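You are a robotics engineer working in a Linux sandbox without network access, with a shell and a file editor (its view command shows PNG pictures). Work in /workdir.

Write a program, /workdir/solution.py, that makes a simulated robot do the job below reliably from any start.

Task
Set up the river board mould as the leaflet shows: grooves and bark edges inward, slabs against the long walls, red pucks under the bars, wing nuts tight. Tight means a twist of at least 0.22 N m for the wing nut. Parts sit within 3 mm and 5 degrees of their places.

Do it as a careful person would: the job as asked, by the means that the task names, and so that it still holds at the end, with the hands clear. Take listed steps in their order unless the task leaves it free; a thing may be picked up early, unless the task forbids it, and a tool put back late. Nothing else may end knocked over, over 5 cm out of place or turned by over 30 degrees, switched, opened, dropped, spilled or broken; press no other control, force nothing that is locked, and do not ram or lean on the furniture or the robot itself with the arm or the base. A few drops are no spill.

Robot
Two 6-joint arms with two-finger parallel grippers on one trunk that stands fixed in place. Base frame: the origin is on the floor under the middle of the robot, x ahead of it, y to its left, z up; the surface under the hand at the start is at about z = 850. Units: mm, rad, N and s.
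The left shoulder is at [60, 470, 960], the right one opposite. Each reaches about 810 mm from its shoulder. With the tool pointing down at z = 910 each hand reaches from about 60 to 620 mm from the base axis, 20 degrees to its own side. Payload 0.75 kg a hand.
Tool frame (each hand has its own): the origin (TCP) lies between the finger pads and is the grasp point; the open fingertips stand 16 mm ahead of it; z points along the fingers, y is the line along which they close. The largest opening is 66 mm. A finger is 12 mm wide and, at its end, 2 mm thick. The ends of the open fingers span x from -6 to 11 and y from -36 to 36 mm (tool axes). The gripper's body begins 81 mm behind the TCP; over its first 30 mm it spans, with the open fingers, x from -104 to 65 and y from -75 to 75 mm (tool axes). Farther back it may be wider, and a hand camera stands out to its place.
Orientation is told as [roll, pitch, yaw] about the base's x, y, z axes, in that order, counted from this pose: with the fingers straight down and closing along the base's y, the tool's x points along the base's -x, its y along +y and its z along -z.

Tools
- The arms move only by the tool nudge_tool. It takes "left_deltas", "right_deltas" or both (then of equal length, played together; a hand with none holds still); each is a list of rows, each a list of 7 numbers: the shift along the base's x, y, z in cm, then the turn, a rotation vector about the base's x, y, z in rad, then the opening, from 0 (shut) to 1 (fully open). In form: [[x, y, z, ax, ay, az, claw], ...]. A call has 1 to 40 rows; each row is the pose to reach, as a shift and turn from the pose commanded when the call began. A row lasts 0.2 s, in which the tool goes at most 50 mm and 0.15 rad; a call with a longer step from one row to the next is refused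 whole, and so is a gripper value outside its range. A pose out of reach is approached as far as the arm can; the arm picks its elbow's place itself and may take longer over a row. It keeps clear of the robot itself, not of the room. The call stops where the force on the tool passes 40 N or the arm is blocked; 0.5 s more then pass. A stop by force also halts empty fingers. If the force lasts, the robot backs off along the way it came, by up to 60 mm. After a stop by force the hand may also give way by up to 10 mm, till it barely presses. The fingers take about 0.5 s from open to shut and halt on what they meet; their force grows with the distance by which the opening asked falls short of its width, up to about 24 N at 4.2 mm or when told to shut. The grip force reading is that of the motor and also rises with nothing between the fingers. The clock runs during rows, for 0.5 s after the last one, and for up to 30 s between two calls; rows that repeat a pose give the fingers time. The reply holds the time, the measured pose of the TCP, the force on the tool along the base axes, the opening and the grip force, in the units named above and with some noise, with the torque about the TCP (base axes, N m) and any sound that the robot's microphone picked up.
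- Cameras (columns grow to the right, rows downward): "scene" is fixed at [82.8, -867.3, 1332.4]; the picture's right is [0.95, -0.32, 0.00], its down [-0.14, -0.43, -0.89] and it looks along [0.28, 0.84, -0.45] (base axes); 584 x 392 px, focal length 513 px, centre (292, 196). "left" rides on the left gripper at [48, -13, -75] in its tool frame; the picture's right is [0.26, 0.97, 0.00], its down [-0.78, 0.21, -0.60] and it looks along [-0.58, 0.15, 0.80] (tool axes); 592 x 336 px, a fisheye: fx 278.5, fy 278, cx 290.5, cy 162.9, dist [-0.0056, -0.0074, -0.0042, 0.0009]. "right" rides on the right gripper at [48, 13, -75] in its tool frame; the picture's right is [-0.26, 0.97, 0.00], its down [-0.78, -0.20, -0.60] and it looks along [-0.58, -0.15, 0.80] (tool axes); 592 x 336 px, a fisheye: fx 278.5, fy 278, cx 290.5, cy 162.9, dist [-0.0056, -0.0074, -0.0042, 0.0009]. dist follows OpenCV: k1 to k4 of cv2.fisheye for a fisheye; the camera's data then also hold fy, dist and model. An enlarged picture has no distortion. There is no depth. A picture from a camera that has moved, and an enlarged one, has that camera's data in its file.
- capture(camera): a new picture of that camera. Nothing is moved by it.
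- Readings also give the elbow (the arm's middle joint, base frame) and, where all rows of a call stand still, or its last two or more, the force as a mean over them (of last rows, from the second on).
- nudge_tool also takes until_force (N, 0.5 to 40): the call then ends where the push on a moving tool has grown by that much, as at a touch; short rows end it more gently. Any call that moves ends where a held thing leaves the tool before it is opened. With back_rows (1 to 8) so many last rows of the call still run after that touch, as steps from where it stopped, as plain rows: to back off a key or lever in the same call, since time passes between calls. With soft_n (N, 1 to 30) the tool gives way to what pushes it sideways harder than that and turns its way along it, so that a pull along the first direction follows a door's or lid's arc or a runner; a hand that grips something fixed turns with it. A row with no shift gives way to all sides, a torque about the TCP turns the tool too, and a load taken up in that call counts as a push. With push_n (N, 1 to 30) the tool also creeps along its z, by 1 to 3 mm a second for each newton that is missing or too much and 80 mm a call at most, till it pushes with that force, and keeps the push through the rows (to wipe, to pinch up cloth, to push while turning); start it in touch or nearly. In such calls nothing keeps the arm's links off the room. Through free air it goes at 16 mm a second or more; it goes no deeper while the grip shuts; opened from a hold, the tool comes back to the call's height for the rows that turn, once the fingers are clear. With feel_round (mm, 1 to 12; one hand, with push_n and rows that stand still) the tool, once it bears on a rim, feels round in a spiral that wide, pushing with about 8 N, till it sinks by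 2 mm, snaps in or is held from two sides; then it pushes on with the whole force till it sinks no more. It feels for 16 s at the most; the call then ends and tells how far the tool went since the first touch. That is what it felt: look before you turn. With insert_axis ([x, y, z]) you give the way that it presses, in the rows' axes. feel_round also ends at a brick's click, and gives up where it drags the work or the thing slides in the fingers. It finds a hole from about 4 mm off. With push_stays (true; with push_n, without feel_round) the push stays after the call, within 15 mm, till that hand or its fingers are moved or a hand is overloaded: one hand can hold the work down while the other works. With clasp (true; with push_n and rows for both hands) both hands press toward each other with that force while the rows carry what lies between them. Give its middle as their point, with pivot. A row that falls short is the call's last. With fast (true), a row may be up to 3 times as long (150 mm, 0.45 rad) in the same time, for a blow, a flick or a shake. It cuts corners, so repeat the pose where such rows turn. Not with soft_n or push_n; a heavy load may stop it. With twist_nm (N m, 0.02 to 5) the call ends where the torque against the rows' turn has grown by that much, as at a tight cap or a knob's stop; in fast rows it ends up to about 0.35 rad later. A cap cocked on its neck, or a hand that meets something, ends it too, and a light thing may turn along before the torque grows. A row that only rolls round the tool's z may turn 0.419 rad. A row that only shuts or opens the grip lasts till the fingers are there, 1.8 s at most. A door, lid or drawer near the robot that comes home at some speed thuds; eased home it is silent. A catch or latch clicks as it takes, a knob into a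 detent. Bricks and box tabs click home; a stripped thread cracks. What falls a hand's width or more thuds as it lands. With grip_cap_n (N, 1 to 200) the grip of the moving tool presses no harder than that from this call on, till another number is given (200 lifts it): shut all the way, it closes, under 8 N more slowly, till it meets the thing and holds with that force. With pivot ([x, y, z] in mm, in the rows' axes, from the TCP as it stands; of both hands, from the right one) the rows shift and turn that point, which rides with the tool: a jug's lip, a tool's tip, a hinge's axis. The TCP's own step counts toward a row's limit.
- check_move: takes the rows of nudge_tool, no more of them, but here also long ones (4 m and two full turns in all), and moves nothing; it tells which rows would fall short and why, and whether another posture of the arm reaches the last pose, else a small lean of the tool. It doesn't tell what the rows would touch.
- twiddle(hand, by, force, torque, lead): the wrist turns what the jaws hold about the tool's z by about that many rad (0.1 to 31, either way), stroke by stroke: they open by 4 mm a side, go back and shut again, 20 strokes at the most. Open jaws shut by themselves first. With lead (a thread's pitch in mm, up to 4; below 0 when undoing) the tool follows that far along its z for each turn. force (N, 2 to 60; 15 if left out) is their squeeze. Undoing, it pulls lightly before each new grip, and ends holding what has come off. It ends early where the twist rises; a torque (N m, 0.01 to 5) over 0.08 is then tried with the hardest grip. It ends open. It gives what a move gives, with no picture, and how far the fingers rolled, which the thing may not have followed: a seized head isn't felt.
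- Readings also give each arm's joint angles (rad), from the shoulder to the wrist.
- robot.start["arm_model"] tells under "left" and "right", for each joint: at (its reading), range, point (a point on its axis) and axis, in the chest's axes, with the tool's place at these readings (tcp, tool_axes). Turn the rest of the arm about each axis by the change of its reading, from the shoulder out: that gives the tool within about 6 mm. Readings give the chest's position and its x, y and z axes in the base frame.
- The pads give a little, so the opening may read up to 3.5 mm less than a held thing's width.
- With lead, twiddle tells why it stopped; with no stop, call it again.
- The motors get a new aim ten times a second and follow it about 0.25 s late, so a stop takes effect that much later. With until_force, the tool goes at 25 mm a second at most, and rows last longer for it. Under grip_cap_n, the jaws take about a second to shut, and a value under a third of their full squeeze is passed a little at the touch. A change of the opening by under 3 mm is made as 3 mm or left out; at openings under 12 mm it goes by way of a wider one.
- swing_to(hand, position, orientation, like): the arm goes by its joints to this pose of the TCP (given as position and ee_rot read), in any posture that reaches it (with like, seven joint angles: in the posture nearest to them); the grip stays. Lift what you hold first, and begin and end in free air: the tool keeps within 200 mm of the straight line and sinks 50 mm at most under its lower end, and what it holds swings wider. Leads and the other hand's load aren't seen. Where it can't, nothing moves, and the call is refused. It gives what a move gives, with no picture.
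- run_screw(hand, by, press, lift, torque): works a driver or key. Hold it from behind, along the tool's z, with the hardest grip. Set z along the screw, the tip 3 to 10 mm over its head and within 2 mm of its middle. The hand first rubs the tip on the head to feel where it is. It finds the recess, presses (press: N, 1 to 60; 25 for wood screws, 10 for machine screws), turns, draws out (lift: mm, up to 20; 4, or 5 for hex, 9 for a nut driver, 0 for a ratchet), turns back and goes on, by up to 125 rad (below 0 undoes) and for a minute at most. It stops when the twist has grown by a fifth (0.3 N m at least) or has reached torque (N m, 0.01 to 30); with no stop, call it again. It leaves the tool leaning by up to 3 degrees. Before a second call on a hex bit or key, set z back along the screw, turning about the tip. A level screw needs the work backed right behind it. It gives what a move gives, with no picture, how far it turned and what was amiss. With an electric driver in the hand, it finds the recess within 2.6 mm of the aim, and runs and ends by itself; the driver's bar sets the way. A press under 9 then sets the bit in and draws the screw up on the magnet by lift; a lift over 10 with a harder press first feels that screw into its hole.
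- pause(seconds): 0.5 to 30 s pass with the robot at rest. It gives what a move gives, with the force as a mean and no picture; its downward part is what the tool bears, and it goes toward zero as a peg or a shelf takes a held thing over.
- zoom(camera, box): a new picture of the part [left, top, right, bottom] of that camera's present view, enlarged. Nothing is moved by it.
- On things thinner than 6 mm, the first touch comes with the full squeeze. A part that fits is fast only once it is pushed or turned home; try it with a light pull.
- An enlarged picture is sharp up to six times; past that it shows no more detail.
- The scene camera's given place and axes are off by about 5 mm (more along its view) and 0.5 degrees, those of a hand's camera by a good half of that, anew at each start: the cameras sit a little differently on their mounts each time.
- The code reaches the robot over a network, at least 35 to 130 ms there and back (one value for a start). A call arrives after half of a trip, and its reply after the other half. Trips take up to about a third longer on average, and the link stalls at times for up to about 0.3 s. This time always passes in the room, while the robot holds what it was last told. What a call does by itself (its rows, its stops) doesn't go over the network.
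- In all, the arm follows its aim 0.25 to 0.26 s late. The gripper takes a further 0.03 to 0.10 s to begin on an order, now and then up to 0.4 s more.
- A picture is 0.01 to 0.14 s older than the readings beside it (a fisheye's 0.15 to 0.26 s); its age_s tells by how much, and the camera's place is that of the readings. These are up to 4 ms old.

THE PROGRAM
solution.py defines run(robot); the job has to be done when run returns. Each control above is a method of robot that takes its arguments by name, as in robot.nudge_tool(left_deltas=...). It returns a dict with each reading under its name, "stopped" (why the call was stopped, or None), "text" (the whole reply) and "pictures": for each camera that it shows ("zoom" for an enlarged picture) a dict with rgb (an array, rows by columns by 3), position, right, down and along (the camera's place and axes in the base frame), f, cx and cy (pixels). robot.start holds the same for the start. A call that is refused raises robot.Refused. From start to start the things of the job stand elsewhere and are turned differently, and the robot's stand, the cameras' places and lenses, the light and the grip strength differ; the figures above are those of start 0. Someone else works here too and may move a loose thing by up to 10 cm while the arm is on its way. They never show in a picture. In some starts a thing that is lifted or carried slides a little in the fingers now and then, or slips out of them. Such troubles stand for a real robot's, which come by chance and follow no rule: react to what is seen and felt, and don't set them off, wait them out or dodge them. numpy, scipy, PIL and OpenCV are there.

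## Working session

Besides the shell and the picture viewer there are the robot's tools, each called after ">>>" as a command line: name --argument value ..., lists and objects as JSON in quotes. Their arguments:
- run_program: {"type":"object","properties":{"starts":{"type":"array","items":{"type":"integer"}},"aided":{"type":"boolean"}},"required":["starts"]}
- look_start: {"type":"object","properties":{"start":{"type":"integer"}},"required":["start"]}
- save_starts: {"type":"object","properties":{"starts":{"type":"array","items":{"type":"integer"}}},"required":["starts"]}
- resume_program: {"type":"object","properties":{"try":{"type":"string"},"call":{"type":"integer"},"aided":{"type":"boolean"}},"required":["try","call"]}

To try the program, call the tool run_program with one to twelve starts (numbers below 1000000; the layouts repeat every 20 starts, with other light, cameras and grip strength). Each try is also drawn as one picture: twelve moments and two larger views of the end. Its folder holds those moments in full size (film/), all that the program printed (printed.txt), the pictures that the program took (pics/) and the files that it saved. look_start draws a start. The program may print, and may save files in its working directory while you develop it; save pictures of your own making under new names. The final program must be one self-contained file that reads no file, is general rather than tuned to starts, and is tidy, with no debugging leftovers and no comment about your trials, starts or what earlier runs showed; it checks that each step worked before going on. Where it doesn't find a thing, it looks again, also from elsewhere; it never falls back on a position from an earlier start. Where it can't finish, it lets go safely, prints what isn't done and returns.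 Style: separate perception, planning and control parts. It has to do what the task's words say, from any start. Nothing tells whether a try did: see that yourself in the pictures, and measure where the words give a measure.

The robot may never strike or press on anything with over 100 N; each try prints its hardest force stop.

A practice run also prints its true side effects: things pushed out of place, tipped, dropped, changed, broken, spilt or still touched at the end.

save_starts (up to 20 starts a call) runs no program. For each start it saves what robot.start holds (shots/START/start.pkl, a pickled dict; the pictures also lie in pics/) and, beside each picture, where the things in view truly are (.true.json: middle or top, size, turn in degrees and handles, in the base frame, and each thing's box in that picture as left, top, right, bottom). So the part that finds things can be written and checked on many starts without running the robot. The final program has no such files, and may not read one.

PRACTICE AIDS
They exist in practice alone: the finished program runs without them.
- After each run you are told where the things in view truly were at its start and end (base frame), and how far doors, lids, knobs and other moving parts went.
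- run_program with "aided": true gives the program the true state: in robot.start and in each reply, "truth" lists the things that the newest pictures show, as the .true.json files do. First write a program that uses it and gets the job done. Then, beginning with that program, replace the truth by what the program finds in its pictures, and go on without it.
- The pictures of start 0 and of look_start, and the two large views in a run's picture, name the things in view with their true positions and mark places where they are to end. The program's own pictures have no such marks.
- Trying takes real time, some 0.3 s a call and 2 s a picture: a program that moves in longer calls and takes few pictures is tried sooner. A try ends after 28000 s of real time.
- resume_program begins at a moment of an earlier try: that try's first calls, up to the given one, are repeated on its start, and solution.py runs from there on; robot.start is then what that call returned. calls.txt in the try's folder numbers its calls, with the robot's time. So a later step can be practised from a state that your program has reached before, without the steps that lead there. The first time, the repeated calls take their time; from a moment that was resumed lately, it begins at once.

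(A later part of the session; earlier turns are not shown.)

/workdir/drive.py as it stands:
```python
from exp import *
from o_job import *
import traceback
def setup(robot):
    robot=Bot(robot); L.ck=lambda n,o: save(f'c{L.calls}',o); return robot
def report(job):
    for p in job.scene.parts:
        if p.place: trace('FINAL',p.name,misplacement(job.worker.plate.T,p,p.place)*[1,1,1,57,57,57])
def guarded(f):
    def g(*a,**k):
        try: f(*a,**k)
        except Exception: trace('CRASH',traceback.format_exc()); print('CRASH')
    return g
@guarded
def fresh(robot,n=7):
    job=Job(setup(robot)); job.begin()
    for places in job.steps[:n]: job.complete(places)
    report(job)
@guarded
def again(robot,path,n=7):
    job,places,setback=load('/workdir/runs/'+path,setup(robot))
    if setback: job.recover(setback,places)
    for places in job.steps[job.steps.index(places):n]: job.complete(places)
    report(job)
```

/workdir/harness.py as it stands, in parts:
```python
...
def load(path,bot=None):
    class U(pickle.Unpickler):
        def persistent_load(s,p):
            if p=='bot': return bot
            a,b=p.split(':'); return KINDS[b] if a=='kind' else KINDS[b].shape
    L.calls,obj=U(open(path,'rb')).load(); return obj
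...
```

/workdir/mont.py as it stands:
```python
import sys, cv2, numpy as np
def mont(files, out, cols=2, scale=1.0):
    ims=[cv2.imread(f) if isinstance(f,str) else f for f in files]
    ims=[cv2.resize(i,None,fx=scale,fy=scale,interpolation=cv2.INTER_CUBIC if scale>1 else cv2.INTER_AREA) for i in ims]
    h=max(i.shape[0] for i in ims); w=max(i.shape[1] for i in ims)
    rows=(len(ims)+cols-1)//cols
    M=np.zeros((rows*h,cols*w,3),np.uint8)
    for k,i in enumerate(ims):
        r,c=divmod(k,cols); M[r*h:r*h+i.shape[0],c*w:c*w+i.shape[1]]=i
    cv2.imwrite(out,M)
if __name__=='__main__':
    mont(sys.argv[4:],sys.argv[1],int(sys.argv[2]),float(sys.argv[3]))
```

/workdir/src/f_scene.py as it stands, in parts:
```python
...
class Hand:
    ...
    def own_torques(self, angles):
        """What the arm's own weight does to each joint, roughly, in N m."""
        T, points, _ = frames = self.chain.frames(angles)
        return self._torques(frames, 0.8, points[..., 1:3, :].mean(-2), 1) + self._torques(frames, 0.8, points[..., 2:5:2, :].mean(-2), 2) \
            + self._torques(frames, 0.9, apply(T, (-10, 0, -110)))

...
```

View /workdir/tmp/a.png

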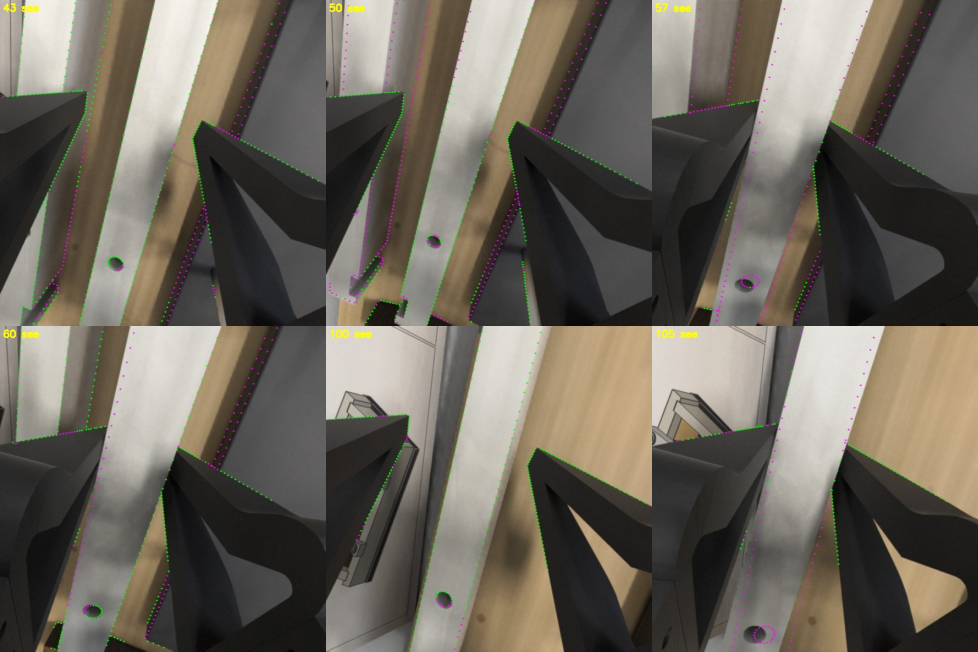

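```bash
cd /workdir; cat > tmp/b6.py <<'E'
import sys; sys.path.insert(0,'/workdir')
from drive import *
job,_,_=load('runs/030_start3/c80.ck')
for run in ['030_start0','030_start1','030_start3','030_start5']:
    D=np.loadtxt(f'runs/{run}/rec.txt')
    for h in (0,1):
        d=D[D[:,2]==h]; hand=job.scene.hands[h]
        if len(d)<30: continue
        cmd,ang,bias,load_=d[:,3:9],d[:,9:15],d[:,15:21],d[:,27:33]
        free=np.r_[False,np.abs(np.diff(bias,axis=0)).sum(1)>0]
        mv=np.vstack([np.zeros(6),np.diff(ang,axis=0)]); own=hand.own_torques(ang)
        out=[]
        for j in (0,1,2,3,4):
            m=free&(np.abs(mv[:,j])>0.004)&(np.abs(mv[:,j])<0.12)
            s=np.sign(mv[m,j]); y=(cmd-ang)[m,j]+0.8*DEAD_BAND[j]*s+own[m,j]*OWN_SAG[j]+load_[m,j]*COMPLIANCE[j]
            tq=(own+load_)[m,j]
            X=np.c_[np.ones(m.sum()),s]+0
            if j==1: X=np.c_[X,s*(tq-8),tq-8]
            c=np.linalg.lstsq(X,y,rcond=None)[0]; out.append(f'j{j} n{m.sum()} {np.round(c*1e3,1)} sd {np.std(y-X@c)*1e3:.1f}')
        print(run,h,' | '.join(out))
E
python3 tmp/b6.py
```

```text
030_start0 0 j0 n29 [0.5 1. ] sd 1.4 | j1 n30 [-5.7 15.9  1.9 -2.9] sd 2.4 | j2 n35 [-1.5 -0.7] sd 5.3 | j3 n28 [0.1 0.6] sd 3.7 | j4 n15 [1.9 3.3] sd 5.3
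030_start1 0 j0 n49 [-10.6   3. ] sd 5.4 | j1 n135 [-21.9  18.9   3.6  10.4] sd 13.1 | j2 n213 [-51.6   9.3] sd 30.6 | j3 n122 [0.3 1.8] sd 10.5 | j4 n247 [39.5  4.6] sd 19.1
030_start3 0 j0 n22 [-0.2  2.8] sd 3.0 | j1 n46 [-1.9 18.8  1.5  1.7] sd 6.6 | j2 n58 [0.6 3.4] sd 7.6 | j3 n54 [-1.1  0.9] sd 3.8 | j4 n67 [2.4 3.6] sd 5.5
030_start3 1 j0 n36 [0.1 2.4] sd 1.9 | j1 n77 [-4.  21.9  0.6  2.5] sd 7.5 | j2 n100 [4.9 4.7] sd 6.2 | j3 n101 [0.1 1.7] sd 3.5 | j4 n129 [0.8 4.7] sd 4.9
030_start5 0 j0 n58 [-2.   5.2] sd 9.1 | j1 n104 [-5.9 20.2  0.6  4.2] sd 15.2 | j2 n118 [-36.7  16. ] sd 31.7 | j3 n121 [-1.1  1.3] sd 26.4 | j4 n127 [41.9  2.3] sd 37.7
```

```bash
cd /workdir; W=140 ./lr 030_start5 41 215 "home [1-9]\| CK \|learn\|seek\| fit \|release" | grep -v "home 0" | head -100
```

```text
[41 81s] === move LW left place 2.7 [0. 0. 28.] lean 22
[43 112s] saw LW 0.89 [0.24 -0.12 0. 0.01 -0. 0.11]
[50 121s] shut 25.4 25.0 skew 16.1
[52 123s] saw LW 0.92 [0.17 -0.18 2.37 -0.04 0.5 -1.58]
[54 128s] saw LW 0.89 [0.21 -1.21 -0.07 -0.07 0.07 -0.06]
[56 131s] saw LW 0.9 [-0. 0.15 0.15 0.06 -0. 0.01]
[58 133s] misses [-0.83 -0.1 -3.72 -0.83 -0.1 -3.77]
[59 134s] misses [-0.24 -0.44 -2.06 -0.11 -0.46 -1.44]
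[59 134s] misses [-0.24 -0.44 -2.06 -0.11 -0.46 -1.44]
[61 140s] !!! SETBACK lost a LW
[74 166s] refind [0.87]
[74 166s] found LW [573.37 68.71 862.] -94.82109902928008 [0. -0. 1.]
[74 166s] === move LW left place 2.9 [0. 0. 28.] lean 28
[76 171s] saw LW 0.89 [0.06 0.16 -0.01 0. -0. -0.02]
[79 175s] shut 26.4 25.0 skew 24.1
[81 177s] !!! SETBACK lost a LW
[93 200s] refind [0.88]
[93 200s] found LW [579.06 67.09 862.] -94.86946317730609 [0. -0. 1.]
[93 200s] === move LW left place 3.7 [-0. 0. 28.] lean 28
[95 206s] saw LW 0.94 [0.15 -0.08 -0.02 -0. -0.01 -0.01]
[99 212s] shut 26.0 25.0 skew 24.5
[101 214s] saw LW 0.89 [-0.13 -1.08 1.13 -0.06 0.52 -1.51]
[103 219s] saw LW 0.89 [-0.27 -0.48 -0.21 -0.02 0.08 0.09]
[105 222s] saw LW 0.9 [-0.01 0.01 0.06 -0.01 -0.01 0.02]
[107 224s] misses [-0.42 0.55 -3.86 -0.28 0.54 -4.1]
[108 226s] misses [0.21 -0.52 -2.01 0.31 -0.53 -1.77]
[108 226s] misses [0.21 -0.52 -2.01 0.31 -0.53 -1.77]
[110 231s] !!! SETBACK lost a LW
[113 234s] saw LW 0.49 [-0.27 -4.97 2.91 4.89 -0.54 0.42]
[116 249s] saw LW 0.5 [-0.05 0.08 -0.31 0.13 -0.14 0.07]
[118 250s] saw LW 0.51 [-0.2 -0.02 -0.08 -0. 0.28 0.05]
[121 254s] misses [-0.89 0.69 -3.21 -0.93 0.94 -4.1]
[122 254s] saw LW 0.43 [-1.32 -0.18 0.2 -0.66 3.82 0.09]
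[122 254s] misses [0.26 0.97 -8.86 0.57 1.02 1.14]
[123 257s] misses [-1.29 1.17 -3.75 -1.24 0.95 -5.03]
[124 257s] saw LW 0.42 [-1.7 -0.3 0.3 -0.58 3.19 0.04]
[124 257s] misses [0.31 1.51 -8.6 0.56 1.21 -0.79]
[125 260s] misses [-1.2 1.61 -3.53 -1.16 1.48 -6.13]
[126 260s] saw LW 0.46 [-2.21 -0.39 -0.01 -0.59 3.34 0.06]
[126 260s] misses [0.92 2.07 -8.29 1.12 1.8 -1.36]
[127 262s] misses [-1.03 2.48 -3.43 -0.94 2.09 -5.77]
[128 262s] saw LW 0.44 [-1.88 -0.36 0.27 -0.3 1.89 0.13]
[128 262s] misses [0.82 3.02 -6.39 0.98 2.27 -3.35]
[128 262s] !!! SETBACK the part does not go down
[131 265s] saw LW 0.63 [-1.09 -0.12 -0.38 0.51 -1.5 0.35]
[133 267s] saw LW 0.65 [-0.3 0. -0.34 0.21 -0.17 0.06]
[135 269s] saw LW 0.65 [-0.08 0.03 -0.16 0.15 -0.1 0.02]
[137 271s] misses [-1.43 0.92 -3.39 -1.53 1.47 -4.87]
[138 271s] saw LW 0.68 [-0.15 0.02 -0.02 0.11 0.11 0.]
[138 271s] misses [-1.29 0.9 -3.5 -1.38 1.45 -4.72]
[139 272s] misses [-2.07 1.15 -3.3 -2.23 2.09 -4.94]
[140 272s] saw LW 0.67 [-0.13 0.03 -0.07 0.1 0.12 0.]
[140 272s] misses [-1.94 1.13 -3.37 -2.1 2.06 -4.71]
[141 274s] misses [-3.67 1.81 -2.6 -3.92 3.33 -5.18]
[142 274s] saw LW 0.72 [-0.21 0.02 -0.08 0.09 0.23 0.01]
[142 274s] misses [-3.46 1.8 -2.82 -3.72 3.31 -4.79]
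[143 275s] misses [-4.38 2.16 -1.34 -4.66 4. -5.35]
[144 275s] saw LW 0.74 [-0.21 0.03 0.36 -0.06 1.1 0.02]
[144 275s] misses [-4.15 2.16 -3.24 -4.46 3.94 -4.18]
[144 275s] !!! SETBACK the part does not go down
[147 277s] saw LW 0.76 [-0.23 0.02 -0.15 0.22 -0.3 0.2]
[149 279s] saw LW 0.76 [-0.13 0.02 -0.08 0.14 -0.17 0.07]
[151 281s] saw LW 0.77 [-0.06 0.02 -0.01 0.09 -0.07 0.02]
[155 285s] misses [-1.68 1.11 -3.3 -1.73 1.44 -4.52]
[156 285s] saw LW 0.77 [0.12 0.03 -0.2 0.12 -0.2 0.02]
[156 285s] misses [-1.8 1.1 -2.8 -1.84 1.39 -4.62]
[157 287s] misses [-2.81 1.8 -2.64 -2.96 2.75 -4.82]
[158 287s] saw LW 0.78 [-0.17 -0.01 -0.11 0.08 0.02 -0.01]
[158 287s] misses [-2.63 1.8 -2.53 -2.79 2.78 -4.7]
[159 288s] misses [-3.26 2.35 -2.35 -3.37 3.11 -4.92]
[160 288s] saw LW 0.77 [-0.14 -0.01 -0.12 0.06 0.04 -0.01]
[160 288s] misses [-3.12 2.34 -2.28 -3.24 3.13 -4.75]
[161 289s] misses [-4.02 2.74 -1.69 -4.08 3.34 -5.21]
[162 289s] saw LW 0.82 [-0.56 -0.16 -0.18 0.01 -0.16 0.03]
[162 289s] misses [-3.47 2.95 -1.29 -3.51 3.46 -5.25]
[162 289s] !!! SETBACK the part does not go down
[165 292s] saw LW 0.81 [-0.33 -0.08 -0.32 0.09 -0.08 0.03]
[167 294s] saw LW 0.82 [-0.18 -0.06 -0.28 0.04 0.22 -0.06]
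[169 295s] saw LW 0.84 [-0.19 -0.07 -0.44 0.1 0.34 -0.1]
[174 301s] misses [-2.06 1.15 -1.72 -2.01 0.9 -3.26]
[175 301s] saw LW 0.96 [-0.31 -0.13 -1.11 0.22 0.58 -0.22]
[175 301s] misses [-1.69 0.98 -1.35 -1.76 1.33 -1.41]
[179 306s] saw LW 0.78 [-0.75 -0.83 0.14 -0.01 0.01 -0.01]
[179 306s] placed [2.32 1.52 0.14 -0.01 -0.01 -0.13]
[179 306s] === move LW left place 0.9 [-0. -0. 28.] lean 10
[181 309s] saw LW 0.96 [-0.2 0.25 0.03 -0. 0.03 0.07]
[184 314s] shut 24.6 25.0 skew 0.4
[186 317s] saw LW 0.87 [-0.58 -0.17 0.3 0.08 0.09 -0.01]
[189 330s] saw LW 0.91 [0.09 -0.2 -0.24 0.04 -0.03 0.04]
[191 333s] saw LW 0.91 [-0.06 0.1 0.08 0.06 -0.01 0.02]
[193 336s] misses [0.29 0.42 -2.63 0.27 0.42 -2.96]
[194 337s] misses [0.43 -0.21 0.52 0.73 -0.24 1.05]
[194 337s] misses [0.43 -0.21 0.52 0.73 -0.24 1.05]
[196 343s] saw LW 0.96 [-0.04 -0.15 -0.02 0. -0.01 0.01]
[196 343s] misses [-0.63 0.31 3.92 -0.62 0.3 5.67]
[198 347s] misses [-0.12 0.17 -0.17 0.05 0.15 -0.72]
[202 351s] saw LW 0.94 [0.41 0.24 0.1 0.03 0.01 -0.04]
[202 351s] placed [-0.08 0.2 0.1 -0.01 0.03 -0.03]
[202 351s] === move LW left place 6.4 [15. 0. 28.] lean 38
[204 355s] saw LW 0.91 [0.63 -1.6 -0. -0. 0. -0.16]
```

```bash
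cd /workdir; ls shots/12 shots/12/pics | tr '\n' ' '; python3 - <<'E'
import json,glob,numpy as np
for s in range(20):
    T={}
    for f in glob.glob(f'/workdir/shots/{s}/pics/*.true.json'):
        d=json.load(open(f)); 
        for t in (d if isinstance(d,list) else d.get('things',d)):
            if 'long' in t['name'] or 'slab' in t['name'] or 'bar' in t['name']: T[(t['name'][:4],*np.round(t['middle'][:2]).astype(int).tolist())]=t.get('turn_degrees',t.get('turn'))
    print(s,' '.join(f'{k[0][0]}({k[1]},{k[2]},{v:.0f})' for k,v in sorted(T.items(),key=lambda kv:kv[0])))
E
```

```text
shots/12: pics start.pkl  shots/12/pics: 000_left.json 000_left.png 000_left.true.json 000_right.json 000_right.png 000_right.true.json 000_scene.json 000_scene.png 000_scene.true.json Traceback (most recent call last):
  File "<stdin>", line 7, in <module>
KeyError: 'middle'
```

```bash
cd /workdir; head -c 400 shots/12/pics/000_scene.true.json; echo; python3 - <<'E'
import json,glob,numpy as np
for s in range(20):
    T={}
    for f in glob.glob(f'/workdir/shots/{s}/pics/*.true.json'):
        d=json.load(open(f)); 
        for t in (d if isinstance(d,list) else d.get('things',d)):
            n=[v for v in t.values() if isinstance(v,str)][0]; m=[v for k,v in t.items() if 'middle' in k]; tu=[v for k,v in t.items() if 'turn' in k]
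            if ('long' in n or 'slab' in n or 'bar' in n) and m: T[(n[:4],*np.round(m[0][:2]).astype(int).tolist())]=tu[0]
    print(s,' '.join(f'{k[0][0]}({k[1]},{k[2]},{v:.0f})' for k,v in sorted(T.items(),key=lambda kv:kv[0])))
E
```

```text
{"time_s": 0.0, "things": [{"name": "long mould wall", "centre": [526.0, 10.0, 882.0], "size": [340.0, 25.0, 40.0], "yaw": -96.0, "tilt": 0, "foot_top_z": [862.0, 902.0], "box": [298, 191, 331, 228]}, {"name": "end wall", "centre": [433.0, 427.0, 882.0], "size": [20.0, 162.0, 40.0], "yaw": -96.0, "tilt": 0, "foot_top_z": [862.0, 902.0], "box": [195, 154, 234, 174]}, {"name": "clamp bar", "centre":
0 
1 
2 
3 
4 
5 
6 
7 
8 
9 
10 
11 
12 
13 
14 
15 
16 
17 
18 
19 
```

```bash
cd /workdir; python3 - <<'E'
import json,glob,numpy as np
for s in range(20):
    T={}
    for f in glob.glob(f'/workdir/shots/{s}/pics/*.true.json'):
        for t in json.load(open(f))['things']:
            n=t['name']
            if ('long' in n or 'slab' in n or 'bar' in n or 'end' in n) and 'centre' in t: T[(n[0],*np.round(t['centre'][:2]).astype(int).tolist())]=t.get('yaw')
    print(s,' '.join(f'{k[0]}({k[1]},{k[2]},{v:.0f})' for k,v in sorted(T.items(),key=lambda kv:kv[0])))
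E
```

```text
0 a(465,341,174) c(384,-259,-96) c(390,-199,-96) e(379,487,-62) e(566,546,-59) l(527,10,-96) l(586,4,84) w(455,250,174)
1 a(515,441,174) c(434,-159,-96) c(440,-99,-96) e(483,527,-96) e(568,571,-96) l(577,110,-96) l(636,104,84) w(505,350,174)
2 a(515,291,174) c(434,-309,-96) c(440,-249,-96) e(483,377,-96) e(568,421,-96) l(577,-40,-96) l(636,-46,84) w(505,200,174)
3 a(465,341,174) c(384,-259,-96) c(390,-199,-96) e(433,427,-96) e(553,543,45) l(527,10,-96) l(586,4,84) w(455,250,174)
4 a(465,341,174) c(384,-259,-96) c(390,-199,-96) e(429,420,97) e(578,549,111) l(527,10,-96) l(586,4,84) w(455,250,174)
5 a(515,391,174) c(434,-209,-96) c(440,-149,-96) e(483,477,-96) e(583,543,-73) l(577,60,-96) l(636,54,84) w(505,300,174)
6 a(465,391,174) c(384,-209,-96) c(390,-149,-96) e(433,477,-96) e(480,610,-94) l(527,60,-96) l(586,54,84) w(455,300,174)
7 a(515,291,174) c(434,-309,-96) c(440,-249,-96) e(483,377,-96) e(591,509,-115) l(577,-40,-96) l(622,-30,89) w(505,200,174)
8 a(515,391,174) c(434,-209,-96) c(440,-149,-96) e(417,480,82) e(564,553,81) l(577,60,-96) l(636,54,84) w(505,300,174)
9 a(465,341,174) c(384,-259,-96) c(390,-199,-96) e(433,427,-96) e(518,471,-96) l(527,10,-96) l(586,4,84) w(455,250,174)
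10 a(515,341,174) c(434,-259,-96) c(440,-199,-96) e(483,427,-96) e(598,559,22) l(577,10,-96) l(636,4,84) w(505,250,174)
11 a(515,341,174) c(434,-259,-96) c(440,-199,-96) e(483,427,-96) e(581,541,94) l(577,10,-96) l(636,4,84) w(505,250,174)
12 a(465,341,174) c(384,-259,-96) c(390,-199,-96) e(433,427,-96) e(508,548,42) l(526,10,-96) l(570,-31,-88) w(455,250,174)
13 a(465,341,174) c(384,-259,-96) c(390,-199,-96) e(463,415,95) e(554,529,-155) l(527,10,-96) l(586,4,84) w(455,250,174)
14 a(465,341,174) c(384,-259,-96) c(390,-199,-96) e(433,427,-96) e(489,499,102) l(508,-3,89) l(586,4,84) w(455,250,174)
15 a(465,391,174) c(384,-209,-96) c(390,-149,-96) e(433,477,-96) e(509,617,90) l(527,60,-96) l(586,54,84) w(455,300,174)
16 a(465,341,174) c(384,-259,-96) c(390,-199,-96) e(370,510,-133) e(549,539,-49) l(527,10,-96) l(586,4,84) w(455,250,174)
17 a(465,291,174) c(384,-309,-96) c(390,-249,-96) e(388,368,-96) e(499,502,-153) l(527,-40,-96) l(586,-46,84) w(455,200,174)
18 a(465,341,174) c(384,-259,-96) c(390,-199,-96) e(433,427,-96) e(510,565,153) l(527,10,-96) l(586,4,84) w(455,250,174)
19 a(515,291,174) c(434,-309,-96) c(440,-249,-96) e(483,377,-96) e(561,485,83) l(577,-40,-96) l(636,-46,84) w(505,200,174)
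```

```bash
cd /workdir; W=190 ./lr 030_start5 215 2000 "home\| CK \|learn\|seek\|release\|slide\|misses" | awk '/move walnut/{f=1} f' | grep -v "fit .*NOPE" | sed 's/\[[-0-9. ]*\] \[\(plate\|LW\|EW\|wal\|ash\)/[\1/' | head -75
```

```text
[325 528s] === move walnut left place 2.2 [0. 3.75 17.] lean 10
[327 532s] fit left [0.77 250.] [plate 0.10, LW 0.15, walnut 0.90, ash 0.01, EW 0.21, LW 0.18]
[327 532s] saw walnut 0.91 [0.08 0.23 0. 0. 0. -0.06]
[332 539s] shut 54.8 54.5 skew 0.1
[334 542s] fit left [0.7 346.] [plate 0.11, LW 0.15, walnut 0.93, ash 0.03, EW 0.63, LW 0.68]
[334 542s] saw walnut 0.93 [1.57 -0.17 0.34 -0.03 0.07 0.15]
[336 548s] fit left [0.79 831.] [LW 0.78, bar 0.70, bar 0.84, walnut 0.90, puck 0.76, puck 0.83, puck 0.69, EW 0.47, washer 0.65, washer 0.68, washer 0.67, 
[336 548s] saw walnut 0.9 [0.01 0.41 -0.18 0.13 0. -0.03]
[338 552s] fit left [0.72 704.] [LW 0.20, bar 0.63, bar 0.58, walnut 0.85, puck 0.77, puck 0.74, puck 0.74, EW 0.78, washer 0.76, LW 0.47]
[338 552s] saw walnut 0.85 [-0.3 0.21 -0.41 0.18 0.08 -0.09]
[348 563s] fit left [0.69 485.] [LW 0.67, bar 0.57, walnut 0.93, EW 0.83, LW 0.27]
[348 563s] saw walnut 0.93 [0.1 0.29 -0.34 -0.54 0.01 0.01]
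[354 570s] fit left [0.78 350.] [LW 0.97, walnut 0.93, EW 0.09, LW 0.33]
[354 570s] saw walnut 0.93 [0.01 -0.73 0.02 -0.03 0.01 -0.05]
[354 570s] placed [0.75 8.39 0.02 -0. -0.03 -0.34]
[354 570s] push plan left 0.243482786141972 17 -3.850713505981952 [32.22 30.56]
[356 575s] fit left [0.62 97.] [LW 0.77, walnut 0.38, EW 0.04]
[356 575s] fit left [0.72 105.] [LW 0.91, walnut 0.48, EW 0.04]
[356 575s] !!! SETBACK lost a walnut
[360 586s] fit left [0.79 952.] [plate 0.58, LW 0.67, bar 0.46, ash 0.09, EW 0.71, EW 0.71, LW 0.94]
[362 591s] fit left [0.82 801.] [plate 0.67, LW 0.73, bar 0.47, ash 0.08, EW 0.74, EW 0.74, LW 0.91]
[362 591s] refind [0.61, 0.61]
[364 598s] fit left [0.85 763.] [plate 0.75, LW 0.87, ash 0.10, EW 0.55, EW 0.85, LW 0.94]
[366 602s] fit left [0.79 1272.] [plate 0.62, LW 0.84, bar 0.78, bar 0.92, ash 0.07, puck 0.82, puck 0.74, puck 0.76, puck 0.79, EW 0.78, EW 0.87, washer 0
[368 607s] fit left [0.8 947.] [plate 0.69, LW 0.73, bar 0.67, bar 0.67, ash 0.15, puck 0.81, EW 0.60, EW 0.59, LW 0.87]
[370 612s] fit left [0.85 980.] [plate 0.73, LW 0.93, bar 0.66, bar 0.87, ash 0.08, EW 0.78, EW 0.74, LW 0.88]
[370 612s] refind [0.62, 0.58]
[370 612s] found walnut [397.69 83.65 879.] -94.55490411481568 [0. -0. 1.]
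[370 612s] fit left [0.82 1127.] [plate 0.61, LW 0.72, bar 0.45, ash 0.09, EW 0.85, EW 0.72, LW 0.93, walnut 0.58]
[370 612s] fit left [0.86 941.] [plate 0.63, LW 0.81, bar 0.44, ash 0.08, EW 0.84, EW 0.80, LW 0.91, walnut 0.66]
[370 612s] fit left [0.89 968.] [plate 0.76, LW 0.89, ash 0.10, EW 0.54, EW 0.89, LW 0.94, walnut 0.67]
[370 612s] fit left [0.8 1421.] [plate 0.62, LW 0.82, bar 0.78, bar 0.91, ash 0.07, puck 0.82, puck 0.74, puck 0.77, puck 0.78, EW 0.83, EW 0.84, washer 0.67
[370 612s] fit left [0.83 1070.] [plate 0.68, LW 0.75, bar 0.67, bar 0.66, ash 0.15, puck 0.81, EW 0.67, EW 0.60, LW 0.89, walnut 0.58]
[370 612s] fit left [0.87 1099.] [plate 0.75, LW 0.93, bar 0.67, bar 0.87, ash 0.09, EW 0.82, EW 0.78, LW 0.88, walnut 0.63]
[370 612s] push plan left 0.2407094580184841 17 -3.895799555644691 [31.89 30.21]
[373 628s] fit left [0.58 107.] [LW 0.68, EW 0.14, walnut 0.38]
[373 628s] fit left [0.65 117.] [LW 0.83, EW 0.11, walnut 0.37]
[373 628s] !!! SETBACK lost a walnut
[377 638s] fit left [0.79 929.] [plate 0.61, LW 0.72, bar 0.42, ash 0.12, EW 0.80, EW 0.62, LW 0.93]
[379 644s] fit left [0.84 812.] [plate 0.71, LW 0.80, bar 0.68, ash 0.08, EW 0.78, EW 0.75, LW 0.92]
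[379 644s] refind [0.63, 0.62]
[381 650s] fit left [0.85 757.] [plate 0.74, LW 0.87, ash 0.09, EW 0.57, EW 0.85, LW 0.95]
[383 655s] fit left [0.8 1282.] [plate 0.60, LW 0.81, bar 0.77, bar 0.94, ash 0.07, puck 0.79, puck 0.80, puck 0.71, puck 0.80, EW 0.87, EW 0.85, washer 0.75,
[385 660s] fit left [0.8 938.] [plate 0.66, LW 0.76, bar 0.67, bar 0.64, ash 0.11, puck 0.73, EW 0.60, EW 0.64, LW 0.88]
[387 664s] fit left [0.85 983.] [plate 0.72, LW 0.91, bar 0.66, bar 0.86, ash 0.08, EW 0.80, EW 0.83, LW 0.87]
[387 664s] refind [0.62, 0.62]
[387 664s] found walnut [397.69 84.33 879.28] -94.57804781793409 [0.01 0.01 1.]
[387 664s] fit left [0.82 1109.] [plate 0.61, LW 0.72, bar 0.41, ash 0.12, EW 0.87, EW 0.65, LW 0.93, walnut 0.60]
[387 664s] fit left [0.86 941.] [plate 0.70, LW 0.80, bar 0.66, ash 0.08, EW 0.81, EW 0.78, LW 0.92, walnut 0.65]
[387 664s] fit left [0.89 960.] [plate 0.76, LW 0.86, ash 0.09, EW 0.62, EW 0.95, LW 0.95, walnut 0.55]
[387 664s] fit left [0.81 1440.] [plate 0.59, LW 0.82, bar 0.77, bar 0.94, ash 0.07, puck 0.80, puck 0.80, puck 0.71, puck 0.80, EW 0.81, EW 0.86, washer 0.76,
[387 664s] fit left [0.82 1063.] [plate 0.68, LW 0.76, bar 0.66, bar 0.64, ash 0.11, puck 0.74, EW 0.64, EW 0.67, LW 0.88, walnut 0.57]
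[387 664s] fit left [0.87 1102.] [plate 0.75, LW 0.92, bar 0.64, bar 0.86, ash 0.08, EW 0.83, EW 0.91, LW 0.87, walnut 0.62]
[387 664s] push plan left 0.24140783723575124 17 -4.534247692506812 [31.91 29.68]
[390 682s] fit left [0.59 104.] [LW 0.69, EW 0.11, walnut 0.38]
[390 682s] fit left [0.61 117.] [LW 0.83, EW 0.16, walnut 0.33]
[390 682s] !!! SETBACK lost a walnut
[394 692s] fit left [0.79 932.] [plate 0.61, LW 0.69, bar 0.29, ash 0.11, EW 0.81, EW 0.75, LW 0.93]
[396 697s] fit left [0.84 830.] [plate 0.67, LW 0.77, bar 0.70, ash 0.07, EW 0.78, EW 0.76, LW 0.91]
[396 697s] refind [0.61, 0.62]
[398 705s] fit left [0.87 772.] [plate 0.81, LW 0.87, ash 0.13, EW 0.67, EW 0.85, LW 0.93]
[400 709s] fit left [0.79 1270.] [plate 0.65, LW 0.83, bar 0.80, bar 0.93, ash 0.07, puck 0.81, puck 0.76, puck 0.73, puck 0.73, EW 0.81, EW 0.90, washer 0.
[402 714s] fit left [0.82 945.] [plate 0.74, LW 0.75, bar 0.68, bar 0.62, ash 0.14, puck 0.83, EW 0.62, EW 0.72, LW 0.91]
[404 719s] fit left [0.85 986.] [plate 0.72, LW 0.92, bar 0.63, bar 0.86, ash 0.08, EW 0.79, EW 0.89, LW 0.91]
[404 719s] refind [0.62, 0.62]
[404 719s] found walnut [398.05 84.25 879.] -94.56844721882945 [0. -0. 1.]
[404 719s] fit left [0.82 1115.] [plate 0.62, LW 0.69, bar 0.30, ash 0.11, EW 0.88, EW 0.83, LW 0.93, walnut 0.58]
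[404 719s] fit left [0.86 958.] [plate 0.68, LW 0.77, bar 0.70, ash 0.06, EW 0.81, EW 0.80, LW 0.91, walnut 0.66]
[404 719s] fit left [0.9 988.] [plate 0.81, LW 0.87, ash 0.13, EW 0.73, EW 0.89, LW 0.93, walnut 0.67]
[404 719s] fit left [0.8 1418.] [plate 0.65, LW 0.83, bar 0.80, bar 0.93, ash 0.08, puck 0.81, puck 0.76, puck 0.73, puck 0.73, EW 0.84, EW 0.90, washer 0.66,
[404 719s] fit left [0.84 1065.] [plate 0.73, LW 0.76, bar 0.68, bar 0.62, ash 0.14, puck 0.83, EW 0.64, EW 0.72, LW 0.91, walnut 0.74]
[404 719s] fit left [0.87 1107.] [plate 0.73, LW 0.92, bar 0.63, bar 0.86, ash 0.08, EW 0.82, EW 0.93, LW 0.91, walnut 0.64]
[404 719s] push plan left 0.24126750972729255 17 -4.012966510415891 [31.91 30.12]
[407 736s] fit left [0.58 108.] [LW 0.69, EW 0.09, walnut 0.45]
[407 736s] fit left [0.64 121.] [LW 0.83, EW 0.11, walnut 0.44]
```

```bash
cd /workdir; rm -f tmp/a.png; S=runs/030_start5/snap; ls $S | awk -F_ '$1>=407' | head -22 | tr '\n' ' '; python3 mont.py tmp/a.png 3 0.55 $S/0354_see.jpg $S/0356_see.jpg $S/0360_look.jpg $S/0327_see.jpg $S/0338_see.jpg $S/0407_see.jpg; W=150 ./lr 030_start5 407 520 "home\| CK \|learn\|seek\|release\|slide\|misses\| fit " | head -30
```

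```text
0407_see.jpg 0414_see.jpg 0416_see.jpg 0425_see.jpg 0427_see.jpg 0438_see.jpg 0448_see.jpg 0458_see.jpg 0464_see.jpg 0474_see.jpg 0480_see.jpg 0489_see.jpg 0495_see.jpg 0501_see.jpg 0514_see.jpg 0522_see.jpg [407 736s] saw walnut 0.45 [-0.38 0.27 0. -0.01 -0.01 -0.14]
[414 746s] saw walnut 0.64 [-4.08 -0.32 0.08 -0. -0.01 -0.04]
[414 746s] pushed 35.80756768204982 [2.14 1.19]
[414 746s] push plan left 0.2271769484339978 17 -22.120509370811977 [2.14 1.19]
[416 748s] saw walnut 0.64 [-0.4 0.22 0.03 0. -0. 0.07]
[425 760s] saw walnut 0.71 [-0.87 0.79 0.03 0. -0.01 -0.01]
[425 760s] pushed 9.751061421639362 [0.63 0.76]
[425 760s] === move ash left place 1.5 [-13.9 -1.25 17.] lean 10
[427 767s] saw ash 0.41 [0.01 -0.3 0. 0. -0. -0.04]
[433 776s] shut 0.0 44.5 skew 0.1
[434 777s] !!! SETBACK the fingers missed
[436 780s] === move ash left place 1.5 [-13.9 -1.25 17.] lean 10
[438 782s] saw ash 0.48 [-1.41 -0.33 -0. 0. 0. 0.02]
[443 789s] shut 0.0 44.5 skew 0.1
[444 790s] !!! SETBACK the fingers missed
[446 793s] === move ash left place 1.6 [-13.9 -1.25 17.] lean 10
[448 794s] saw ash 0.49 [0.44 0.72 -0. 0. 0. -0.31]
[453 801s] shut 0.0 44.5 skew 0.2
[454 803s] !!! SETBACK the fingers missed
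[456 805s] === move ash left place 2.3 [27.8 -3.95 17.] lean 5
[458 807s] saw ash 0.5 [-1.59 1.9 0. -0. 0. -0.63]
[460 810s] !!! SETBACK the fingers are blocked
[462 813s] === move ash left place 1.9 [-13.9 -1.25 17.] lean 10
[464 815s] saw ash 0.49 [1.47 -0.46 -0. -0. 0. 0.01]
[469 822s] shut 0.0 44.5 skew 0.2
[470 823s] !!! SETBACK the fingers missed
[472 826s] === move ash left place 2.6 [41.7 -4.2 17.] lean 5
[474 828s] saw ash 0.5 [-0.11 2.07 0. -0. 0. -0.27]
[476 831s] !!! SETBACK the fingers are blocked
[478 834s] === move ash left place 2.8 [-13.9 -1.25 17.] lean 10
```

View /workdir/tmp/a.png

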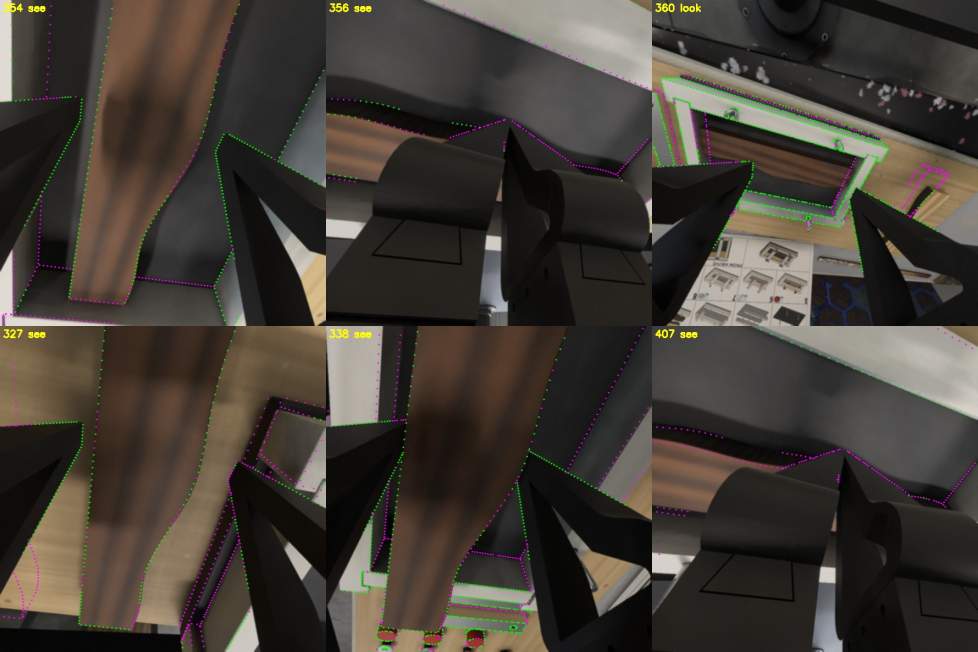

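```bash
cd /workdir; W=130 ./lr 030_start3 0 2000 " CK \|learn\|seek\|release\|slide\| fit " | awk '/move puck/{f=1} /move bar/{f=0} f' | awk '/home/{h=$0;next} {if(h&&/misses/)print h; h=""; print}' | grep -v "saw puck.*NOPE" | grep "===\|home\|misses\|placed" | head -50; W=150 ./lr 030_start3 0 2000 " CK \|learn\|seek\|release\|slide\| fit \|home\|misses\|saw" | grep -v "puck\|shut\|FINAL" | head -60
```

```text
[376 655s] === move puck right place 0.3 [0. -0. 7.] lean 10
[392 686s] home 3 [-0.07 0.11 -0.33 -0.07 0.11 -0.33] 0.2
[394 688s] misses [-0.92 -0.93 -3.04 -0.92 -0.93 -3.04]
[395 688s] misses [-0.87 -0.94 -2.58 -0.87 -0.94 -2.58]
[396 689s] misses [-1.3 -2.42 -2.14 -1.3 -2.42 -2.14]
[397 689s] misses [-1.28 -2.38 -2.06 -1.28 -2.38 -2.06]
[398 691s] misses [-0.85 -2.28 1.12 -0.85 -2.28 1.12]
[402 696s] placed [-3. -0.06 -0.05 0. -0. 0.25]
[402 696s] === move puck right place 0.3 [-0. 0. 7.] lean 10
[416 716s] home 1 [-0.31 0.22 -1.62 -0.31 0.22 -1.62] 0.3
[418 718s] misses [-0.66 -0.77 -3.05 -0.66 -0.77 -3.05]
[419 718s] misses [-0.62 -0.77 -2.98 -0.62 -0.77 -2.98]
[420 720s] misses [-0.26 -0.1 0.86 -0.26 -0.1 0.86]
[424 725s] placed [-0.19 0.29 -0.03 0. -0. -0.33]
[424 725s] === move puck right place 0.3 [-0. 0. 7.] lean 10
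[440 754s] home 3 [0.17 -0.95 -1.65 0.17 -0.95 -1.65] 0.4
[442 757s] misses [-1.2 -1.62 -0.5 -1.2 -1.62 -0.5]
[446 761s] placed [-2.68 0.3 0.08 -0. 0. -0.13]
[446 761s] === move puck right place 0.3 [0. -0. 7.] lean 10
[460 781s] home 1 [-0.1 -0.83 -1.87 -0.1 -0.83 -1.87] 0.2
[462 783s] misses [-0.36 -0.87 -2.06 -0.36 -0.87 -2.06]
[463 783s] misses [-0.36 -0.88 -2. -0.36 -0.88 -2.]
[464 785s] misses [-0.62 -1.49 -0.41 -0.62 -1.49 -0.41]
[468 790s] placed [-2.1 0.02 0.05 -0. 0. -0.01]
[468 790s] === move puck right place 0.3 [0. -0. 7.] lean 10
[482 809s] home 2 [0.47 0.23 -1.32 0.47 0.23 -1.32] 0.2
[484 811s] misses [-0.28 -0.54 -0.93 -0.28 -0.54 -0.93]
[488 816s] placed [-0.61 0.2 0.05 -0. 0. 0.06]
[488 816s] === move puck right place 2.6 [0. 0. 7.] lean 35
[502 850s] home 2 [0.55 -0.2 -1.5 0.55 -0.2 -1.5] 0.2
[504 852s] misses [-0.24 -0.56 -0.21 -0.24 -0.56 -0.21]
[508 857s] placed [-1.23 -0.55 0.03 0. 0. -0.12]
[508 857s] === move puck right place 3.4 [0. 0. 7.] lean 40
[522 890s] home 2 [-0.02 0.5 -0.08 -0.02 0.5 -0.08] 0.1
[524 892s] misses [-1.05 -1.3 -2.37 -1.05 -1.3 -2.37]
[525 892s] misses [-1.08 -1.3 -2.41 -1.08 -1.3 -2.41]
[526 893s] misses [-1.03 -2.36 -0.38 -1.03 -2.36 -0.38]
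[530 898s] placed [-2.65 0.68 0.04 -0. 0. -0.19]
[530 898s] === move puck left place 0.3 [-0. -0. 7.] lean 10
[543 923s] home 1 [-0.27 -0.04 -0.26 -0.27 -0.04 -0.26] 0.2
[545 925s] misses [-0. -0.09 -3.17 -0. -0.09 -3.17]
[546 925s] misses [0.07 -0.12 -3.21 0.07 -0.12 -3.21]
[547 927s] misses [-0.57 0.26 0.46 -0.57 0.26 0.46]
[551 931s] placed [0.42 0.77 -0. 0. 0. 0.11]
runs/030_start3
[7 17s] plate 0.8999664187431335 [380. 15. 879.] -96.0
[41 85s] === move LW left place 2.9 [15. 0. 28.] lean 29
[48 122s] !!! SETBACK lost a LW
[60 146s] refind [0.87]
[60 146s] found LW [533.81 12.15 862.] -97.55852545170218 [0. -0. 1.]
[60 146s] === move LW left place 3.1 [0. -0. 28.] lean 28
[68 159s] !!! SETBACK lost a LW
[80 184s] refind [0.86]
[80 184s] found LW [546.04 6.23 861.99] -99.3330606258337 [0. -0. 1.]
[80 184s] === move LW right place 6.8 [30. 0. 28.] lean 30
[104 233s] placed [0.03 -0.02 -0.06 0. 0.01 0.03]
[104 233s] === move LW right place 5.1 [-30. -0. 28.] lean 38
[156 302s] !!! SETBACK the part does not go down
[173 320s] !!! SETBACK the part does not go down
[187 336s] placed [-0.2 3.57 0.12 0. -0.02 -0.15]
[187 336s] === move LW left place 1.5 [15. 0. 28.] lean 25
[212 378s] placed [0.07 0.34 0.02 -0.02 0. -0.08]
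[212 378s] === move EW left place 0.7 [0. -0. 20.] lean 15
[244 428s] placed [0.82 1.43 -0.11 0. -0. 0.25]
[244 428s] === move EW left stop 6.1 [0. 0. 20.] lean 11
[262 459s] placed [1.52 1.59 0.1 -0.01 -0. 0.35]
[262 459s] === move EW right place 0.7 [0. -0. 20.] lean 15
[293 514s] placed [0.03 0.07 0.01 0. 0. -0.17]
[293 514s] === move walnut left place 1.8 [0. 3.75 17.] lean 0
[322 565s] placed [-2.9 -0.25 0.02 -0. -0.03 0.14]
[322 565s] push plan left 0.2035957218393194 17 -0.9202749370488807 [22.4 23.1]
[332 582s] pushed 29.598962754464598 [1.42 -0.36]
[332 582s] === move ash left place 1.8 [27.8 -3.95 17.] lean 5
[360 629s] placed [2.27 -0.49 -0.08 -0.01 0. -0.23]
[360 629s] push plan left 0.30080379284580416 13 -5.687181354605067 [24.06 22.93]
[376 655s] pushed 33.921428611847595 [-1.29 -0.9]
[402 696s] placed [-3. -0.06 -0.05 0. -0. 0.25]
[424 725s] placed [-0.19 0.29 -0.03 0. -0. -0.33]
[446 761s] placed [-2.68 0.3 0.08 -0. 0. -0.13]
[468 790s] placed [-2.1 0.02 0.05 -0. 0. -0.01]
[488 816s] placed [-0.61 0.2 0.05 -0. 0. 0.06]
[508 857s] placed [-1.23 -0.55 0.03 0. 0. -0.12]
[530 898s] placed [-2.65 0.68 0.04 -0. 0. -0.19]
[551 931s] placed [0.42 0.77 -0. 0. 0. 0.11]
[551 931s] === move bar right place 1.3 [-0. -0. 8.] lean 10
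[573 970s] placed [-0.88 1.36 -0.07 0.01 -0. -0.05]
[573 970s] === move bar right stop 5.8 [-0. 0. 8.] lean 15
[593 1010s] placed [0.69 2.15 -0.24 0.03 -0.01 -0.39]
[593 1010s] === move bar left place 0.5 [-0. -0. 8.] lean 20
[620 1059s] placed [0.86 1.16 -0.06 0.01 0. -0.21]
[620 1059s] === move washer right place 0.4 [-0. 0. 1.] lean 10
[652 1121s] placed [-0.34 0.01 -0. 0. -0. -0.]
[652 1121s] === move washer right place 0.5 [-0. -0. 1.] lean 10
[674 1158s] placed [-0.14 -0.16 0.01 0. -0. -0.]
[674 1158s] === move washer right place 1.2 [0. -0. 1.] lean 25
[708 1206s] placed [-0.13 0.16 0.03 -0. 0. -0.]
[708 1206s] === move washer right place 3.5 [0. 0. 1.] lean 40
[762 1285s] placed [0.1 -0.07 -0.05 -0. -0. 0.]
```

```bash
cd /workdir; ls; wc -l src/*.py; cat drive.py; cat solution.py; cat src/devlog.py
```

```text
__pycache__
ba.py
dev.py
drive.py
ed.py
exp.py
harness.py
lg
lr
mont.py
pics
runs
shots
solution.py
src
start0
tmp
viz.py
   104 src/a_geometry.py
   179 src/b_shapes.py
   157 src/c_parts.py
   277 src/d_vision.py
    13 src/devlog.py
   100 src/e_arm.py
   259 src/f_scene.py
   248 src/g_search.py
   126 src/h_space.py
   329 src/i_plan.py
   195 src/j_motion.py
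    62 src/k_survey.py
   322 src/l_work.py
    99 src/m_refind.py
    94 src/n_nuts.py
   115 src/o_job.py
  2679 total
from exp import *
from o_job import *
import traceback
def setup(robot):
    robot=Bot(robot); L.ck=lambda n,o: save(f'c{L.calls}',o); return robot
def report(job):
    for p in job.scene.parts:
        if p.place: trace('FINAL',p.name,misplacement(job.worker.plate.T,p,p.place)*[1,1,1,57,57,57])
def guarded(f):
    def g(*a,**k):
        try: f(*a,**k)
        except Exception: trace('CRASH',traceback.format_exc()); print('CRASH')
    return g
@guarded
def fresh(robot,n=7):
    job=Job(setup(robot)); job.begin()
    for places in job.steps[:n]: job.complete(places)
    report(job)
@guarded
def again(robot,path,n=7):
    job,places,setback=load('/workdir/runs/'+path,setup(robot))
    if setback: job.recover(setback,places)
    for places in job.steps[job.steps.index(places):n]: job.complete(places)
    report(job)
import sys; sys.path.insert(0,'/workdir')
from drive import *
def run(robot): again(robot,'030_start3/c762.ck',7)
"""Development only: trace() and snapshot() lines are stripped by build.py."""
import numpy as np, time
np.set_printoptions(precision=2,suppress=True,linewidth=200)
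class L: out=None; clock=0; calls=0; pics=0; t0=time.time(); snap=None
def trace(*a):
    if L.out: print(f'[{L.calls} {L.clock:.0f}s {time.time()-L.t0:.0f}r]',*a,file=L.out,flush=True)
def snapshot(*a,**k):
    if L.snap: L.snap(*a,**k)
def record(arm):
    if L.rec: L.rec(arm)
def checkpoint(*a):
    if L.ck: L.ck(*a)
L.rec=None; L.ck=None
```

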